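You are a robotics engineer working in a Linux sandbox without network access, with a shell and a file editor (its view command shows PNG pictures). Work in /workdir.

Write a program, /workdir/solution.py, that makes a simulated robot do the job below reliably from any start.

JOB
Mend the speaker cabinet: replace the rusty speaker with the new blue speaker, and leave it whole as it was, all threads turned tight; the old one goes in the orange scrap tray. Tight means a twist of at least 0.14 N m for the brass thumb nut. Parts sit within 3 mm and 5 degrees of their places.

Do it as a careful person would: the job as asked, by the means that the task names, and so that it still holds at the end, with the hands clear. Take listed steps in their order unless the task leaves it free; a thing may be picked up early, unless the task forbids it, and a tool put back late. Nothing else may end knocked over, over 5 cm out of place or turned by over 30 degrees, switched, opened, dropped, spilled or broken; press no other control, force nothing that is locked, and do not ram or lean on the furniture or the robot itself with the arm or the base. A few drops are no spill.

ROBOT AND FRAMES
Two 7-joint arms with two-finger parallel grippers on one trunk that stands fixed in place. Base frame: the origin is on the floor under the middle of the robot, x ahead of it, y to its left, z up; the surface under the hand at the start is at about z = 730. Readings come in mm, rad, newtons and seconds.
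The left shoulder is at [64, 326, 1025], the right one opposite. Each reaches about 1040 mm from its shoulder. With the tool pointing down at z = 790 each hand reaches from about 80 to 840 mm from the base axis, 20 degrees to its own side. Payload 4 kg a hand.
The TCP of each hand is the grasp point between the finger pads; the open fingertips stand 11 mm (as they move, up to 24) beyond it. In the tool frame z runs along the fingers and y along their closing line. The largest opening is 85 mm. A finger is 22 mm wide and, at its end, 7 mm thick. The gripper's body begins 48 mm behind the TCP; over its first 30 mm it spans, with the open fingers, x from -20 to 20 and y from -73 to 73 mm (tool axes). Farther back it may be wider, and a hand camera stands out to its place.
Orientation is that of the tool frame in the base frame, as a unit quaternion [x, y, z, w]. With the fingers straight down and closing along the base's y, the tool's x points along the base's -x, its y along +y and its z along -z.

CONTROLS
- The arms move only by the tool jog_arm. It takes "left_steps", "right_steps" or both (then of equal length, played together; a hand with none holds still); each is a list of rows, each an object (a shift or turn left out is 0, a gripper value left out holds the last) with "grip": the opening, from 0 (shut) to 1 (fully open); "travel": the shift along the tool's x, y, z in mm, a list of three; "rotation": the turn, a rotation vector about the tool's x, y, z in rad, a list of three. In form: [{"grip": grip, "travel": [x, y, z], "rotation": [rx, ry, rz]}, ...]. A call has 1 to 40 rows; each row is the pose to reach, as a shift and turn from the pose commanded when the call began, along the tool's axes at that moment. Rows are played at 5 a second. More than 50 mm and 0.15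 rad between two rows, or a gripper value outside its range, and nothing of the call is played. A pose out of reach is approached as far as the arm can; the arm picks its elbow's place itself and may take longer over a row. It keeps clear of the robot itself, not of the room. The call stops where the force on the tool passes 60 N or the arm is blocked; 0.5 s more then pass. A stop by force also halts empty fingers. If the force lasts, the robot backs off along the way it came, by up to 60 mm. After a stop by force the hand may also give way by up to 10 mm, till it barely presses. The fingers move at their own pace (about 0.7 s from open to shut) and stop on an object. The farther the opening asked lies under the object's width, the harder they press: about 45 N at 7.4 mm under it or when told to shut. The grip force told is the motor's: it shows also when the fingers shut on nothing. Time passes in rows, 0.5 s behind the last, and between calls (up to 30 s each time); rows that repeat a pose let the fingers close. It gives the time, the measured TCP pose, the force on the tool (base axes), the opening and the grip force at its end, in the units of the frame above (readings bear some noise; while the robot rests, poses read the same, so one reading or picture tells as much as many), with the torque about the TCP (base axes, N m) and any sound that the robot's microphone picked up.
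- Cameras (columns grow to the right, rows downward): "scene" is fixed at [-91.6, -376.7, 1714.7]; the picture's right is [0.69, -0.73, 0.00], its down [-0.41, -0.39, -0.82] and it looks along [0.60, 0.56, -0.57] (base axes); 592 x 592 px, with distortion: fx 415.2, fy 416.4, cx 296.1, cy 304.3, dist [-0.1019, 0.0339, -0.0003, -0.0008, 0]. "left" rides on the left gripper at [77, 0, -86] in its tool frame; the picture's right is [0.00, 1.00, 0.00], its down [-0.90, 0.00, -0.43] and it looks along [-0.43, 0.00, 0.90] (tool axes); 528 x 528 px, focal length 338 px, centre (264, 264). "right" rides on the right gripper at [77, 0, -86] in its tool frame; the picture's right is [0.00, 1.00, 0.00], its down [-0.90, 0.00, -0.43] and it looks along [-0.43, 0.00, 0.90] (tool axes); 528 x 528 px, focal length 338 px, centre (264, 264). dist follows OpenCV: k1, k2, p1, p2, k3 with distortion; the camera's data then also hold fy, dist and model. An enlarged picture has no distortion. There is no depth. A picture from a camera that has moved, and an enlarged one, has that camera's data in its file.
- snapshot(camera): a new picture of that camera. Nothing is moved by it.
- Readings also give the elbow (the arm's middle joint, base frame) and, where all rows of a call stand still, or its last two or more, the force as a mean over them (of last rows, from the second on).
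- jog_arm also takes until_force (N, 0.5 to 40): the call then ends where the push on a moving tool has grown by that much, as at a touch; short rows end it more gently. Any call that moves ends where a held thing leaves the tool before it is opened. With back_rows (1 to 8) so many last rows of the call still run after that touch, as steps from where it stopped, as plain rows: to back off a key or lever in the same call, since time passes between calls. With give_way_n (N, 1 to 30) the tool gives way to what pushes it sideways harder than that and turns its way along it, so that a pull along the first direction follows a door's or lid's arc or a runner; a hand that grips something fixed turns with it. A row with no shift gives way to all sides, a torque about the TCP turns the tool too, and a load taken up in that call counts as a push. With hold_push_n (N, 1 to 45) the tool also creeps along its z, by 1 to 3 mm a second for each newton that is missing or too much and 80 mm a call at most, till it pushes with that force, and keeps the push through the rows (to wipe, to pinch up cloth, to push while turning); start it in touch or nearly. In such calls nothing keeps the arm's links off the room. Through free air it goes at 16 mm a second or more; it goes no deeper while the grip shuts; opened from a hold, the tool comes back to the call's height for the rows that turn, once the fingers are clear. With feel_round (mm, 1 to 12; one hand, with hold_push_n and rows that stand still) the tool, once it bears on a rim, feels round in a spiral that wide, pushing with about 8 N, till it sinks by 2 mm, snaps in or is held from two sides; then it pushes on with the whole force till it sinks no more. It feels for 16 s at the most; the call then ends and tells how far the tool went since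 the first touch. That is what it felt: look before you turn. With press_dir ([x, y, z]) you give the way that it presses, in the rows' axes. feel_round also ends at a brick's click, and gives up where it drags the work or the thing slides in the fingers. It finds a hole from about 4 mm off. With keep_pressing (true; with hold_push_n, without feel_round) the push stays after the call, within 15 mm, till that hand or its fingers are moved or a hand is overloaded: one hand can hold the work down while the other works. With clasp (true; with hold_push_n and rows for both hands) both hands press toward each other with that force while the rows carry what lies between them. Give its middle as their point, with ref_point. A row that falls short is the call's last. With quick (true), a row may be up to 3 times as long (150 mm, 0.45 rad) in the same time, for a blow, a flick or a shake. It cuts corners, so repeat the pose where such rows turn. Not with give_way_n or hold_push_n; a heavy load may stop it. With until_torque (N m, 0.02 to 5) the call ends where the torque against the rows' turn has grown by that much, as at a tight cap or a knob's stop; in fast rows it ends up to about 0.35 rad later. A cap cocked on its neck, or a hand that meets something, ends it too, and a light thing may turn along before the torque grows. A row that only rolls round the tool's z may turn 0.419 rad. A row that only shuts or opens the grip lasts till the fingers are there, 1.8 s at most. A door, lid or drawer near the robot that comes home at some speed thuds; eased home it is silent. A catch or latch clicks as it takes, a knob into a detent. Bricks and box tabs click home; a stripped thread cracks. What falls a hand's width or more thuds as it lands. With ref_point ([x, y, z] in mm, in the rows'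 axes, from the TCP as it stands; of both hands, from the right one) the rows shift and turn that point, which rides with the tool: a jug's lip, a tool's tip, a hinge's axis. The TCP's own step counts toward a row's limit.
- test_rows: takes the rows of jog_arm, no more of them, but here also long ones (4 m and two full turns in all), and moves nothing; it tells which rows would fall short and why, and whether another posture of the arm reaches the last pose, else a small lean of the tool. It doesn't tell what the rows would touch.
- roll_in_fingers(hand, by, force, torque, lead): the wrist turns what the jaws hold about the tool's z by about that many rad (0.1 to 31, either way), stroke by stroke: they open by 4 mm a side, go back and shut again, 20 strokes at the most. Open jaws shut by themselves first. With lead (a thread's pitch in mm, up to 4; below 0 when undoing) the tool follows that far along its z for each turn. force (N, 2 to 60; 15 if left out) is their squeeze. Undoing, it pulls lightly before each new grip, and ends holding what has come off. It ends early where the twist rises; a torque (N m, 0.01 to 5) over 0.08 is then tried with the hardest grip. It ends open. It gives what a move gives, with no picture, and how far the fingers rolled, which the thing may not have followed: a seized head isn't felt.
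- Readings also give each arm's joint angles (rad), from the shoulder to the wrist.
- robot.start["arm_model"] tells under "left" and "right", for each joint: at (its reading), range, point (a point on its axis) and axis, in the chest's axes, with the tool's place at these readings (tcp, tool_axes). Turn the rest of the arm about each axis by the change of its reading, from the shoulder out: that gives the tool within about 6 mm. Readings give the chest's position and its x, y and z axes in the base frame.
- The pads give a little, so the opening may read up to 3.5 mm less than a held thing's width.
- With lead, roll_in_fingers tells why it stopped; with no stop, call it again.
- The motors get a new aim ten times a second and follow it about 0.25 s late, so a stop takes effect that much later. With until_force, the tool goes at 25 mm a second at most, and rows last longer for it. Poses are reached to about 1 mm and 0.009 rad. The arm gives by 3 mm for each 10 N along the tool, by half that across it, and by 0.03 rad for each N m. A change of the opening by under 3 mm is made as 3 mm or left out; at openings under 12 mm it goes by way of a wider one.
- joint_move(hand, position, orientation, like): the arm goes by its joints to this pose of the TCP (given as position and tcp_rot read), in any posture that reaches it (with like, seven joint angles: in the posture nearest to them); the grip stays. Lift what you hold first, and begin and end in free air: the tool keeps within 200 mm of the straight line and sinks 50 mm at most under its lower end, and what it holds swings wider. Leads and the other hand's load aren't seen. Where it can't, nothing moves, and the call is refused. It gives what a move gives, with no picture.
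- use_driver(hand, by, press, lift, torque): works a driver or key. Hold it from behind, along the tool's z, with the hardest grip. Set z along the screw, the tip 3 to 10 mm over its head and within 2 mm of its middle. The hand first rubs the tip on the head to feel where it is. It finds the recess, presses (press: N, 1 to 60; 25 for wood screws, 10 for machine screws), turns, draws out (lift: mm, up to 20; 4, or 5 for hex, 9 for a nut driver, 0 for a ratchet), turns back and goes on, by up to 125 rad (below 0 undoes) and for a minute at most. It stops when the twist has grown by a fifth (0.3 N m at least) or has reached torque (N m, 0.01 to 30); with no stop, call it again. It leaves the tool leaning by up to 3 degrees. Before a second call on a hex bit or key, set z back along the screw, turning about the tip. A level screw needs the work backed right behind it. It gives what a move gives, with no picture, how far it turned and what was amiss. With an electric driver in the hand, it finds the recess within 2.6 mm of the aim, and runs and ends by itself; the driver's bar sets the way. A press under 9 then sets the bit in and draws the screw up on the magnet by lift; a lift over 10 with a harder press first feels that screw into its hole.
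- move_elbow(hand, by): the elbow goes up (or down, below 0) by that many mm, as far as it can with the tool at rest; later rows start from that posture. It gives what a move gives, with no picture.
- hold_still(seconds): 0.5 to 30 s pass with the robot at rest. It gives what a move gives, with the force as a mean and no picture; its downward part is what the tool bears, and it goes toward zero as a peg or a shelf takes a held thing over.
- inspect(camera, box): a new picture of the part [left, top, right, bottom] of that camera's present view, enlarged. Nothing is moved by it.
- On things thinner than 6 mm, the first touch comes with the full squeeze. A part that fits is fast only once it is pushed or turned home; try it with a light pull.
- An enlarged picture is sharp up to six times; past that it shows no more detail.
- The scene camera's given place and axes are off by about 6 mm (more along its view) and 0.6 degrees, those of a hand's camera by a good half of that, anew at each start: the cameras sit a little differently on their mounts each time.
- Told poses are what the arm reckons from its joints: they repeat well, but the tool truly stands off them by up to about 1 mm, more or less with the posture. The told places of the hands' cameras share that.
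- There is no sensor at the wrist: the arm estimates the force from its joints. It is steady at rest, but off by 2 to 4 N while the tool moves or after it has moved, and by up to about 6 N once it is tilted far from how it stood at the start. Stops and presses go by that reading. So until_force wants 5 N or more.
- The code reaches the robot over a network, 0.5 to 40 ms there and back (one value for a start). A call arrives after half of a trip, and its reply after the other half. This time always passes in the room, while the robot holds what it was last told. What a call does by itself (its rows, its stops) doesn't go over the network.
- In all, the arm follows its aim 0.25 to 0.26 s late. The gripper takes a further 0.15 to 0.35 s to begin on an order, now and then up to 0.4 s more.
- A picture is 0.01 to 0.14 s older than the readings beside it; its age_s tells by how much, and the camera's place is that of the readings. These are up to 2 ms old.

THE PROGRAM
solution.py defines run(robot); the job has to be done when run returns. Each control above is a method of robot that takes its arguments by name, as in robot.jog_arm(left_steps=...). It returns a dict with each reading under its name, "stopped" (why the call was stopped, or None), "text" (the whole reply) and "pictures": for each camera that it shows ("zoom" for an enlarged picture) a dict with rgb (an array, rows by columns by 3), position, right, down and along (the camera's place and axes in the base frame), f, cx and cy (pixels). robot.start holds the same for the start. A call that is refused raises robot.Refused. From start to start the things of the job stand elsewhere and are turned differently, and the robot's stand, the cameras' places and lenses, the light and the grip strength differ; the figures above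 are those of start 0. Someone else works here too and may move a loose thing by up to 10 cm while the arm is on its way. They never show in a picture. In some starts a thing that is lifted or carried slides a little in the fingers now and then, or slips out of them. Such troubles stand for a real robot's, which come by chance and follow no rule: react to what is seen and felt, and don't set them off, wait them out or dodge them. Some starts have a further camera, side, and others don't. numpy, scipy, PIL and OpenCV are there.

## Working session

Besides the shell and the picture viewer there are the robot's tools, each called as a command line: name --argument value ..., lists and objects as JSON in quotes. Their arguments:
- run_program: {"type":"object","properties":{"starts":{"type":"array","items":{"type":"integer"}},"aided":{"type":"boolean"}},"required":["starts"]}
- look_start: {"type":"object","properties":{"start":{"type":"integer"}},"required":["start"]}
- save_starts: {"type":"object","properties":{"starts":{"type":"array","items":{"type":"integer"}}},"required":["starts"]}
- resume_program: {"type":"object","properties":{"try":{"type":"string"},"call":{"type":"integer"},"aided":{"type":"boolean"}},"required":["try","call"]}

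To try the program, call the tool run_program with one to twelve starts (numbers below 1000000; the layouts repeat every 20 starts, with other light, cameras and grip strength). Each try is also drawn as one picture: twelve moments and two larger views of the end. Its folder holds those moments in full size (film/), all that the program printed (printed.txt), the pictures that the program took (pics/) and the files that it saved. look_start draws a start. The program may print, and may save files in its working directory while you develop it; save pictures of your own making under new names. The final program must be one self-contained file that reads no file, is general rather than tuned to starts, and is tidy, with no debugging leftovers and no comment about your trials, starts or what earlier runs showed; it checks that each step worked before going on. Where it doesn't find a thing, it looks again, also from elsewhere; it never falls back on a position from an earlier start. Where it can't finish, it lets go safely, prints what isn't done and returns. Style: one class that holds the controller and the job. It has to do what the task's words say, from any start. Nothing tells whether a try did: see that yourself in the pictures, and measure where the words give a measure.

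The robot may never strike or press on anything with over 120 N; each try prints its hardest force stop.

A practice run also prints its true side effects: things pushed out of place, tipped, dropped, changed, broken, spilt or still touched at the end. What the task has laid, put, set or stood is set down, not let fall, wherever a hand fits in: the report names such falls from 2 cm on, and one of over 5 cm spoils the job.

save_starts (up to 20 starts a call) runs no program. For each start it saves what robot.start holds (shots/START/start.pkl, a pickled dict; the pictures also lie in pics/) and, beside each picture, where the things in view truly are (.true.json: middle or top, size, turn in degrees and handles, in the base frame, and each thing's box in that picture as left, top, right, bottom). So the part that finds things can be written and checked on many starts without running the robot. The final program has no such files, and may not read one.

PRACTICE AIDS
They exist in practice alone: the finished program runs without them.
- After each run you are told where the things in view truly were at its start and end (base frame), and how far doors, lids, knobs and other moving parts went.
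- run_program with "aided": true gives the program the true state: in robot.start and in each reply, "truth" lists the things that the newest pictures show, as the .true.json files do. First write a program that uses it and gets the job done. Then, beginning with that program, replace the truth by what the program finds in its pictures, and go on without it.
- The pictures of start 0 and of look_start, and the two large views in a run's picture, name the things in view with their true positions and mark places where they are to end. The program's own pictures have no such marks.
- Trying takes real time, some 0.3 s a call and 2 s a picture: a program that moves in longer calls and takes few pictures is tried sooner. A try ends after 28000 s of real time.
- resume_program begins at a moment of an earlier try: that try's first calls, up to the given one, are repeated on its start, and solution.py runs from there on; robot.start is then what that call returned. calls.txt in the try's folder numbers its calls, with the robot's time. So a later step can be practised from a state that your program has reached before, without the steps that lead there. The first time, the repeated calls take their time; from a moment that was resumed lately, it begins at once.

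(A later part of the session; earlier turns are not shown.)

run_program --starts '[368,369,370,371,372,373,375,377,385,387,394,399]'

```text
start 368: the program ran to its end; ended at 1680 s after 806 calls; force stops 0; side effects: none; picture: runs/030_start368/film.png
truly, at the start (base frame, mm): new blue speaker middle [759.0, -155.0, 766.0], turned -79.0 degrees; brass thumb nut middle [632.0, 189.0, 774.0], turned -90.0 degrees; brass thumb nut middle [632.0, 91.0, 774.0], turned -90.0 degrees; brown back panel middle [681.0, 140.0, 818.0], turned -90.0 degrees; rusty speaker middle [681.0, 140.0, 782.0], turned -90.0 degrees; cab scrap top [568.0, -170.0, 746.0], turned -90.0 degrees; orange scrap tray middle [568.0, -170.0, 756.0], turned -90.0 degrees; cream speaker cabinet middle [670.0, 140.0, 779.0], turned -90.0 degrees; speaker cabinet work board middle [646.0, 140.0, 744.0], turned -90.0 degrees; black power plug middle [840.0, -129.0, 736.0], turned 0.0 degrees; black power lead middle [861.0, -241.0, 733.0]
truly, at the end (base frame, mm): new blue speaker middle [681.0, 140.0, 782.0], turned -90.0 degrees; brass thumb nut middle [631.0, 188.0, 774.0], turned 39.0 degrees; brass thumb nut middle [631.0, 90.0, 774.0], turned 29.0 degrees; brown back panel middle [680.0, 139.0, 818.0], turned -90.0 degrees; rusty speaker middle [568.0, -170.0, 770.0], turned -90.0 degrees; cab scrap top [568.0, -170.0, 746.0], turned -90.0 degrees; cream speaker cabinet middle [669.0, 139.0, 779.0], turned -90.0 degrees; speaker cabinet work board middle [646.0, 140.0, 744.0], turned -90.0 degrees
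The cabinet is mended.

start 369: the program ran to its end; ended at 1590 s after 746 calls; force stops 0; side effects: none; picture: runs/030_start369/film.png
truly, at the start (base frame, mm): new blue speaker middle [741.0, -134.0, 766.0], turned -116.0 degrees; brass thumb nut middle [632.0, 189.0, 774.0], turned -90.0 degrees; brass thumb nut middle [632.0, 91.0, 774.0], turned -90.0 degrees; brown back panel middle [681.0, 140.0, 818.0], turned -90.0 degrees; rusty speaker middle [681.0, 140.0, 782.0], turned -90.0 degrees; cab scrap top [568.0, -170.0, 746.0], turned -90.0 degrees; orange scrap tray middle [568.0, -170.0, 756.0], turned -90.0 degrees; cream speaker cabinet middle [670.0, 140.0, 779.0], turned -90.0 degrees; speaker cabinet work board middle [646.0, 140.0, 744.0], turned -90.0 degrees; black power plug middle [840.0, -130.0, 736.0], turned 0.0 degrees; black power lead middle [861.0, -242.0, 733.0]
truly, at the end (base frame, mm): new blue speaker middle [680.0, 140.0, 782.0], turned -90.0 degrees; brass thumb nut middle [632.0, 189.0, 774.0], turned 37.0 degrees; brass thumb nut middle [632.0, 91.0, 774.0], turned 32.0 degrees; brown back panel middle [681.0, 140.0, 818.0], turned -90.0 degrees; rusty speaker middle [568.0, -171.0, 770.0], turned -90.0 degrees; cab scrap top [568.0, -170.0, 746.0], turned -90.0 degrees; cream speaker cabinet middle [670.0, 140.0, 779.0], turned -90.0 degrees; speaker cabinet work board middle [646.0, 140.0, 744.0], turned -90.0 degrees
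The cabinet is mended.

start 370: the program ran to its end; ended at 1563 s after 740 calls; force stops 0; side effects: none; picture: runs/030_start370/film.png
truly, at the start (base frame, mm): new blue speaker middle [743.0, -79.0, 766.0], turned -17.0 degrees; brass thumb nut middle [632.0, 239.0, 774.0], turned -90.0 degrees; brass thumb nut middle [632.0, 141.0, 774.0], turned -90.0 degrees; brown back panel middle [681.0, 190.0, 818.0], turned -90.0 degrees; rusty speaker middle [681.0, 190.0, 782.0], turned -90.0 degrees; cab scrap top [568.0, -120.0, 746.0], turned -90.0 degrees; cream speaker cabinet middle [670.0, 190.0, 779.0], turned -90.0 degrees; speaker cabinet work board middle [646.0, 190.0, 744.0], turned -90.0 degrees; orange scrap tray middle [568.0, -120.0, 756.0], turned -90.0 degrees
truly, at the end (base frame, mm): new blue speaker middle [680.0, 191.0, 782.0], turned 0.0 degrees; brass thumb nut middle [631.0, 239.0, 774.0], turned 41.0 degrees; brass thumb nut middle [631.0, 141.0, 774.0], turned 34.0 degrees; brown back panel middle [680.0, 190.0, 818.0], turned -90.0 degrees; rusty speaker middle [569.0, -121.0, 770.0], turned -90.0 degrees; cab scrap top [568.0, -120.0, 746.0], turned -90.0 degrees; cream speaker cabinet middle [669.0, 190.0, 779.0], turned -90.0 degrees; speaker cabinet work board middle [645.0, 190.0, 744.0], turned -90.0 degrees; orange scrap tray middle [568.0, -120.0, 756.0], turned -90.0 degrees
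The cabinet is mended.

start 371: the program ran to its end; ended at 1717 s after 824 calls; force stops 0; side effects: none; picture: runs/030_start371/film.png
truly, at the start (base frame, mm): new blue speaker middle [755.0, -169.0, 766.0], turned 72.0 degrees; brass thumb nut middle [632.0, 189.0, 774.0], turned -90.0 degrees; brass thumb nut middle [632.0, 91.0, 774.0], turned -90.0 degrees; brown back panel middle [681.0, 140.0, 818.0], turned -90.0 degrees; rusty speaker middle [681.0, 140.0, 782.0], turned -90.0 degrees; cab scrap top [568.0, -170.0, 746.0], turned -90.0 degrees; orange scrap tray middle [568.0, -170.0, 756.0], turned -90.0 degrees; cream speaker cabinet middle [670.0, 140.0, 779.0], turned -90.0 degrees; speaker cabinet work board middle [646.0, 140.0, 744.0], turned -90.0 degrees; black power plug middle [840.0, -129.0, 736.0], turned 0.0 degrees
truly, at the end (base frame, mm): new blue speaker middle [681.0, 140.0, 782.0], turned 90.0 degrees; brass thumb nut middle [633.0, 190.0, 774.0], turned 39.0 degrees; brass thumb nut middle [633.0, 92.0, 774.0], turned 65.0 degrees; brown back panel middle [682.0, 141.0, 818.0], turned -90.0 degrees; rusty speaker middle [569.0, -170.0, 770.0], turned -90.0 degrees; cab scrap top [568.0, -170.0, 746.0], turned -90.0 degrees; cream speaker cabinet middle [671.0, 141.0, 779.0], turned -90.0 degrees; speaker cabinet work board middle [647.0, 140.0, 744.0], turned -90.0 degrees
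Setback: nut 4 is no longer where it was.
The cabinet is mended.

start 372: the program ran to its end; ended at 1628 s after 786 calls; force stops 0; side effects: none; picture: runs/030_start372/film.png
truly, at the start (base frame, mm): new blue speaker middle [736.0, -100.0, 766.0], turned -90.0 degrees; brass thumb nut middle [632.0, 189.0, 774.0], turned -90.0 degrees; brass thumb nut middle [632.0, 91.0, 774.0], turned -90.0 degrees; brown back panel middle [681.0, 140.0, 818.0], turned -90.0 degrees; rusty speaker middle [681.0, 140.0, 782.0], turned -90.0 degrees; cab scrap top [568.0, -170.0, 746.0], turned -90.0 degrees; cream speaker cabinet middle [670.0, 140.0, 779.0], turned -90.0 degrees; speaker cabinet work board middle [646.0, 140.0, 744.0], turned -90.0 degrees; orange scrap tray middle [568.0, -170.0, 756.0], turned -90.0 degrees
truly, at the end (base frame, mm): new blue speaker middle [681.0, 139.0, 782.0], turned -90.0 degrees; brass thumb nut middle [632.0, 189.0, 774.0], turned 35.0 degrees; brass thumb nut middle [632.0, 91.0, 774.0], turned 20.0 degrees; brown back panel middle [681.0, 140.0, 818.0], turned -90.0 degrees; rusty speaker middle [568.0, -170.0, 770.0], turned -90.0 degrees; cab scrap top [568.0, -170.0, 746.0], turned -90.0 degrees; cream speaker cabinet middle [670.0, 140.0, 779.0], turned -90.0 degrees; speaker cabinet work board middle [646.0, 140.0, 744.0], turned -90.0 degrees
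Setback: nut 3 slipped out of the fingers.
Setback: nut 4 slipped out of the fingers.
Setback: the back panel slipped out of the fingers.
The cabinet is mended.

start 373: the program ran to its end; ended at 1625 s after 754 calls; force stops 0; side effects: none; picture: runs/030_start373/film.png
truly, at the start (base frame, mm): new blue speaker middle [763.0, -102.0, 766.0], turned 97.0 degrees; brass thumb nut middle [632.0, 189.0, 774.0], turned -90.0 degrees; brass thumb nut middle [632.0, 91.0, 774.0], turned -90.0 degrees; brown back panel middle [681.0, 140.0, 818.0], turned -90.0 degrees; rusty speaker middle [681.0, 140.0, 782.0], turned -90.0 degrees; cab scrap top [568.0, -170.0, 746.0], turned -90.0 degrees; orange scrap tray middle [568.0, -170.0, 756.0], turned -90.0 degrees; cream speaker cabinet middle [670.0, 140.0, 779.0], turned -90.0 degrees; speaker cabinet work board middle [646.0, 140.0, 744.0], turned -90.0 degrees
truly, at the end (base frame, mm): new blue speaker middle [681.0, 141.0, 782.0], turned 90.0 degrees; brass thumb nut middle [632.0, 189.0, 774.0], turned 40.0 degrees; brass thumb nut middle [632.0, 91.0, 774.0], turned 173.0 degrees; brown back panel middle [681.0, 140.0, 818.0], turned -90.0 degrees; rusty speaker middle [568.0, -171.0, 770.0], turned -90.0 degrees; cab scrap top [568.0, -170.0, 746.0], turned -90.0 degrees; cream speaker cabinet middle [670.0, 140.0, 779.0], turned -90.0 degrees; speaker cabinet work board middle [646.0, 140.0, 744.0], turned -90.0 degrees
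The cabinet is mended.

start 375: the program ran to its end; ended at 1556 s after 747 calls; force stops 0; side effects: none; picture: runs/030_start375/film.png
truly, at the start (base frame, mm): new blue speaker middle [752.0, -31.0, 766.0], turned 100.0 degrees; brass thumb nut middle [632.0, 239.0, 774.0], turned -90.0 degrees; brass thumb nut middle [632.0, 141.0, 774.0], turned -90.0 degrees; brown back panel middle [681.0, 190.0, 818.0], turned -90.0 degrees; rusty speaker middle [681.0, 190.0, 782.0], turned -90.0 degrees; cab scrap top [568.0, -120.0, 746.0], turned -90.0 degrees; orange scrap tray middle [568.0, -120.0, 756.0], turned -90.0 degrees; cream speaker cabinet middle [670.0, 190.0, 779.0], turned -90.0 degrees; speaker cabinet work board middle [646.0, 190.0, 744.0], turned -90.0 degrees; black power plug middle [840.0, -80.0, 736.0], turned 0.0 degrees; black power lead middle [861.0, -192.0, 733.0]
truly, at the end (base frame, mm): new blue speaker middle [680.0, 190.0, 782.0], turned 90.0 degrees; brass thumb nut middle [632.0, 240.0, 774.0], turned 43.0 degrees; brass thumb nut middle [632.0, 142.0, 774.0], turned -27.0 degrees; brown back panel middle [681.0, 191.0, 818.0], turned -90.0 degrees; rusty speaker middle [569.0, -120.0, 770.0], turned -90.0 degrees; cab scrap top [568.0, -120.0, 746.0], turned -90.0 degrees; cream speaker cabinet middle [670.0, 191.0, 779.0], turned -90.0 degrees; speaker cabinet work board middle [646.0, 190.0, 744.0], turned -90.0 degrees; orange scrap tray middle [568.0, -120.0, 756.0], turned -90.0 degrees
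The cabinet is mended.

start 377: the program ran to its end; ended at 1677 s after 793 calls; force stops 0; side effects: none; picture: runs/030_start377/film.png
truly, at the start (base frame, mm): new blue speaker middle [773.0, -102.0, 766.0], turned 91.0 degrees; brass thumb nut middle [632.0, 189.0, 774.0], turned -90.0 degrees; brass thumb nut middle [632.0, 91.0, 774.0], turned -90.0 degrees; brown back panel middle [681.0, 140.0, 818.0], turned -90.0 degrees; rusty speaker middle [681.0, 140.0, 782.0], turned -90.0 degrees; cab scrap top [568.0, -170.0, 746.0], turned -90.0 degrees; cream speaker cabinet middle [670.0, 140.0, 779.0], turned -90.0 degrees; speaker cabinet work board middle [646.0, 140.0, 744.0], turned -90.0 degrees; orange scrap tray middle [568.0, -170.0, 756.0], turned -90.0 degrees
truly, at the end (base frame, mm): new blue speaker middle [681.0, 142.0, 782.0], turned 90.0 degrees; brass thumb nut middle [631.0, 190.0, 774.0], turned 37.0 degrees; brass thumb nut middle [631.0, 92.0, 774.0], turned 22.0 degrees; brown back panel middle [680.0, 141.0, 818.0], turned -90.0 degrees; rusty speaker middle [568.0, -169.0, 770.0], turned -90.0 degrees; cab scrap top [568.0, -170.0, 746.0], turned -90.0 degrees; cream speaker cabinet middle [669.0, 141.0, 779.0], turned -90.0 degrees; speaker cabinet work board middle [646.0, 140.0, 744.0], turned -90.0 degrees
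Setback: the rusty speaker slipped out of the fingers.
Setback: the back panel slipped out of the fingers.
The cabinet is mended.

start 385: the program ran to its end; ended at 1560 s after 741 calls; force stops 0; side effects: none; picture: runs/030_start385/film.png
truly, at the start (base frame, mm): new blue speaker middle [737.0, 25.0, 766.0], turned 99.0 degrees; brass thumb nut middle [632.0, 289.0, 774.0], turned -90.0 degrees; brass thumb nut middle [632.0, 191.0, 774.0], turned -90.0 degrees; brown back panel middle [681.0, 240.0, 818.0], turned -90.0 degrees; rusty speaker middle [681.0, 240.0, 782.0], turned -90.0 degrees; cab scrap top [568.0, -70.0, 746.0], turned -90.0 degrees; cream speaker cabinet middle [670.0, 240.0, 779.0], turned -90.0 degrees; speaker cabinet work board middle [646.0, 240.0, 744.0], turned -90.0 degrees; orange scrap tray middle [568.0, -70.0, 756.0], turned -90.0 degrees
truly, at the end (base frame, mm): new blue speaker middle [681.0, 239.0, 782.0], turned 90.0 degrees; brass thumb nut middle [632.0, 289.0, 774.0], turned 45.0 degrees; brass thumb nut middle [632.0, 191.0, 774.0], turned 40.0 degrees; brown back panel middle [681.0, 240.0, 818.0], turned -90.0 degrees; rusty speaker middle [568.0, -70.0, 770.0], turned -90.0 degrees; cab scrap top [568.0, -70.0, 746.0], turned -90.0 degrees; cream speaker cabinet middle [670.0, 240.0, 779.0], turned -90.0 degrees; speaker cabinet work board middle [646.0, 240.0, 744.0], turned -90.0 degrees; orange scrap tray middle [568.0, -70.0, 756.0], turned -90.0 degrees
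The cabinet is mended.

start 387: the program ran to its end; ended at 1929 s after 944 calls; force stops 0; side effects: none; picture: runs/030_start387/film.png
truly, at the start (base frame, mm): new blue speaker middle [760.0, -193.0, 766.0], turned 170.0 degrees; brass thumb nut middle [632.0, 139.0, 774.0], turned -90.0 degrees; brass thumb nut middle [632.0, 41.0, 774.0], turned -90.0 degrees; brown back panel middle [681.0, 90.0, 818.0], turned -90.0 degrees; rusty speaker middle [681.0, 90.0, 782.0], turned -90.0 degrees; cab scrap top [568.0, -220.0, 746.0], turned -90.0 degrees; orange scrap tray middle [568.0, -220.0, 756.0], turned -90.0 degrees; cream speaker cabinet middle [670.0, 90.0, 779.0], turned -90.0 degrees; speaker cabinet work board middle [646.0, 90.0, 744.0], turned -90.0 degrees
truly, at the end (base frame, mm): new blue speaker middle [680.0, 90.0, 782.0], turned 179.0 degrees; brass thumb nut middle [631.0, 138.0, 774.0], turned 33.0 degrees; brass thumb nut middle [631.0, 40.0, 774.0], turned 107.0 degrees; brown back panel middle [680.0, 89.0, 818.0], turned -90.0 degrees; rusty speaker middle [569.0, -219.0, 770.0], turned -90.0 degrees; cab scrap top [568.0, -220.0, 746.0], turned -90.0 degrees; cream speaker cabinet middle [669.0, 89.0, 779.0], turned -90.0 degrees; speaker cabinet work board middle [646.0, 89.0, 744.0], turned -90.0 degrees; purple jack plug middle [840.0, 372.0, 736.0], turned -180.0 degrees
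Setback: nut 4 slipped out of the fingers.
The cabinet is mended.

start 394: the program ran to its end; ended at 1739 s after 841 calls; force stops 0; side effects: none; picture: runs/030_start394/film.png
truly, at the start (base frame, mm): new blue speaker middle [736.0, -200.0, 766.0], turned -90.0 degrees; brass thumb nut middle [632.0, 89.0, 774.0], turned -90.0 degrees; brass thumb nut middle [632.0, -9.0, 774.0], turned -90.0 degrees; brown back panel middle [681.0, 40.0, 818.0], turned -90.0 degrees; rusty speaker middle [681.0, 40.0, 782.0], turned -90.0 degrees; cab scrap top [568.0, -270.0, 746.0], turned -90.0 degrees; orange scrap tray middle [568.0, -270.0, 756.0], turned -90.0 degrees; cream speaker cabinet middle [670.0, 40.0, 779.0], turned -90.0 degrees; speaker cabinet work board middle [646.0, 40.0, 744.0], turned -90.0 degrees
truly, at the end (base frame, mm): new blue speaker middle [681.0, 40.0, 782.0], turned -90.0 degrees; brass thumb nut middle [631.0, 89.0, 774.0], turned 21.0 degrees; brass thumb nut middle [631.0, -9.0, 774.0], turned 49.0 degrees; brown back panel middle [680.0, 40.0, 818.0], turned -90.0 degrees; rusty speaker middle [569.0, -270.0, 770.0], turned -90.0 degrees; cab scrap top [568.0, -270.0, 746.0], turned -90.0 degrees; cream speaker cabinet middle [669.0, 40.0, 779.0], turned -90.0 degrees; speaker cabinet work board middle [646.0, 40.0, 744.0], turned -90.0 degrees; purple jack plug middle [840.0, 322.0, 736.0], turned -180.0 degrees
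The cabinet is mended.

start 399: the program ran to its end; ended at 1781 s after 840 calls; force stops 0; side effects: none; picture: runs/030_start399/film.png
truly, at the start (base frame, mm): new blue speaker middle [789.0, -217.0, 766.0], turned 161.0 degrees; brass thumb nut middle [632.0, 139.0, 774.0], turned -90.0 degrees; brass thumb nut middle [632.0, 41.0, 774.0], turned -90.0 degrees; brown back panel middle [681.0, 90.0, 818.0], turned -90.0 degrees; rusty speaker middle [681.0, 90.0, 782.0], turned -90.0 degrees; cab scrap top [568.0, -220.0, 746.0], turned -90.0 degrees; orange scrap tray middle [568.0, -220.0, 756.0], turned -90.0 degrees; cream speaker cabinet middle [670.0, 90.0, 779.0], turned -90.0 degrees; speaker cabinet work board middle [646.0, 90.0, 744.0], turned -90.0 degrees
truly, at the end (base frame, mm): new blue speaker middle [681.0, 90.0, 782.0], turned 180.0 degrees; brass thumb nut middle [632.0, 138.0, 774.0], turned 33.0 degrees; brass thumb nut middle [632.0, 40.0, 774.0], turned 26.0 degrees; brown back panel middle [681.0, 89.0, 818.0], turned -90.0 degrees; rusty speaker middle [569.0, -221.0, 770.0], turned -90.0 degrees; cab scrap top [568.0, -220.0, 746.0], turned -90.0 degrees; cream speaker cabinet middle [670.0, 89.0, 779.0], turned -90.0 degrees; speaker cabinet work board middle [646.0, 89.0, 744.0], turned -90.0 degrees; purple jack plug middle [840.0, 372.0, 736.0], turned -180.0 degrees
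The cabinet is mended.
```

```bash
cd /workdir; cat dev/p0_head.py dev/p1_see.py dev/p2_move.py dev/p3_job.py | cmp - solution.py && echo "solution.py = final build"; cp solution.py dev/sol_030_final.py; ls runs/030_start387; grep -n roll_in runs/030_start387/calls.txt | cut -c1-300; tail -45 runs/030_start387/calls.txt | cut -c1-110; for d in runs/030*; do echo $d $(grep -c roll_in $d/calls.txt) $(ls $d/pics/*.png | wc -l); done; grep -h " roll " runs/029_start374/log.txt | cut -c1-420
```

```text
solution.py = final build
calls.txt
film
film.png
pics
printed.txt
solution.py
631:631 1257.8 s roll_in_fingers
697:697 1418.5 s roll_in_fingers
812:812 1648.4 s roll_in_fingers
820:820 1668.4 s roll_in_fingers
828:828 1695.0 s roll_in_fingers
893:893 1854.0 s roll_in_fingers
900 1859.7 s inspect
901 1864.4 s jog_arm
902 1865.8 s jog_arm
903 1866.8 s hold_still
904 1866.9 s inspect
905 1868.7 s jog_arm
906 1869.7 s hold_still
907 1869.8 s inspect
908 1874.4 s jog_arm
909 1876.0 s jog_arm
910 1877.0 s hold_still
911 1877.0 s inspect
912 1879.5 s jog_arm
913 1880.5 s hold_still
914 1880.5 s inspect
915 1885.3 s jog_arm
916 1886.8 s jog_arm
917 1887.9 s hold_still
918 1887.9 s inspect
919 1889.7 s jog_arm
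920 1894.3 s jog_arm
921 1895.0 s jog_arm
922 1896.0 s hold_still
923 1896.1 s inspect
924 1898.2 s jog_arm
925 1899.5 s jog_arm
926 1901.6 s jog_arm
927 1902.8 s jog_arm
928 1904.9 s jog_arm
929 1906.0 s hold_still
930 1906.0 s inspect
931 1906.8 s jog_arm
932 1910.0 s jog_arm
933 1911.8 s jog_arm
934 1913.3 s jog_arm
935 1914.1 s jog_arm
936 1915.7 s jog_arm
937 1916.6 s jog_arm
938 1917.6 s hold_still
939 1917.7 s inspect
940 1922.4 s jog_arm
941 1924.0 s jog_arm
942 1925.0 s hold_still
943 1925.0 s inspect
944 1928.9 s jog_arm
runs/030_start368 5 110
runs/030_start369 4 101
runs/030_start370 4 101
runs/030_start371 4 113
runs/030_start372 4 106
runs/030_start373 5 101
runs/030_start375 4 100
runs/030_start377 4 109
runs/030_start385 4 101
runs/030_start387 6 113
runs/030_start394 5 101
runs/030_start399 6 101
 537 1109.5 l roll 0 [631.7  -9.9 797.5] [-24.2   0.2  -0.1] F [0.4 0.2 0.3] T -0.03 w 29.2 q [0.6 0.9 1.3 0.2]  ['fingers rolled: 2.81', 'strokes: 4', 'stopped: the twist at the wrist rose to the torque asked for']
 603 1267.8 l roll 0 [729.8  87.8 798. ] [-120.5   -0.1    0.1] F [-0.6  0.9  0.4] T 0.00 w 29.2 q [0.3 0.5 1.4 1.8]  ['fingers rolled: 2.251', 'strokes: 3', 'stopped: the twist at the wrist rose to the torque asked for']
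 708 1495.7 l roll 0 [728.9  -8.2 799. ] [-55.6   6.    2.8] F [0.5 1.4 0.4] T 0.02 w 28.3 q [0.2 0.4 1.3 0.5]  ['fingers rolled: 0.506', 'strokes: 1']
 715 1520.2 l roll 0 [728.3  -8.8 798.1] [-42.2   7.5   1.4] F [0.7 1.1 1.5] T -0.14 w 29.2 q [0.1 0.5 1.3 0.3]  ['fingers rolled: 0.175', 'strokes: 2', 'stopped: the twist at the wrist rose to the torque asked for']
 782 1681.3 l roll 0 [631.9  87.9 797.7] [-128.   -0.    0.] F [ 1.  -0.4  0.3] T -0.21 w 29.2 q [0.2 1.1 1.1 2. ]  ['fingers rolled: 2.723', 'strokes: 4', 'stopped: the twist at the wrist rose to the torque asked for']
```

```bash
cd /workdir/dev; cat > t29.py <<'E'
import glob,os,numpy as np,cv2
from PIL import Image
top=[];bot=[]
for d in sorted(glob.glob('/workdir/runs/030*')):
    calls=[l.split() for l in open(d+'/calls.txt') if l[:1].isdigit()]
    last=max(int(c[0]) for c in calls if c[-1]=='roll_in_fingers')
    after=[int(c[0]) for c in calls if c[-1]=='inspect' and int(c[0])>last]
    fs=sorted(glob.glob(d+'/pics/*_zoom.png'),key=lambda f:int(os.path.basename(f).split('_')[0]))[-len(after):]
    for f,o in ((fs[2],top),(fs[-1],bot)):
        im=np.array(Image.open(f).convert('RGB').resize((260,260),Image.LANCZOS)); cv2.putText(im,d[-3:],(3,16),0,.6,(255,0,255),2); o.append(im)
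Image.fromarray(np.vstack([np.hstack(r) for r in (top[:6],bot[:6],top[6:],bot[6:])])).save('/tmp/a.jpg',quality=90)
E
python3 t29.py
```

```text
(no output)
```

View /tmp/a.jpg

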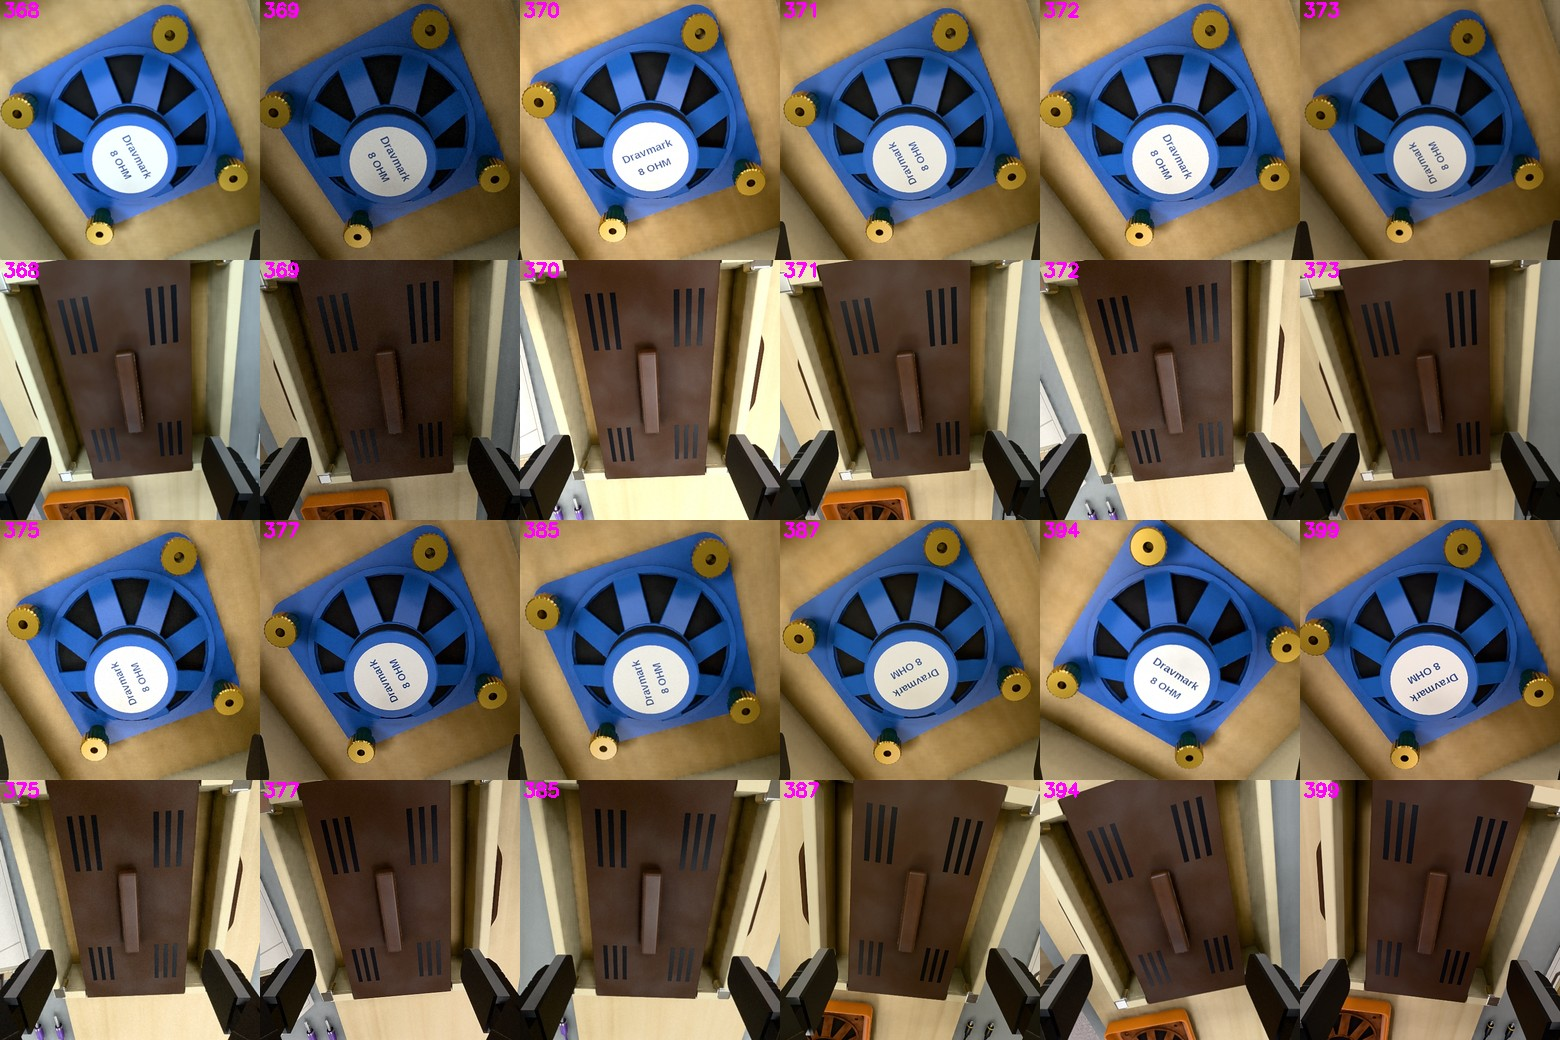

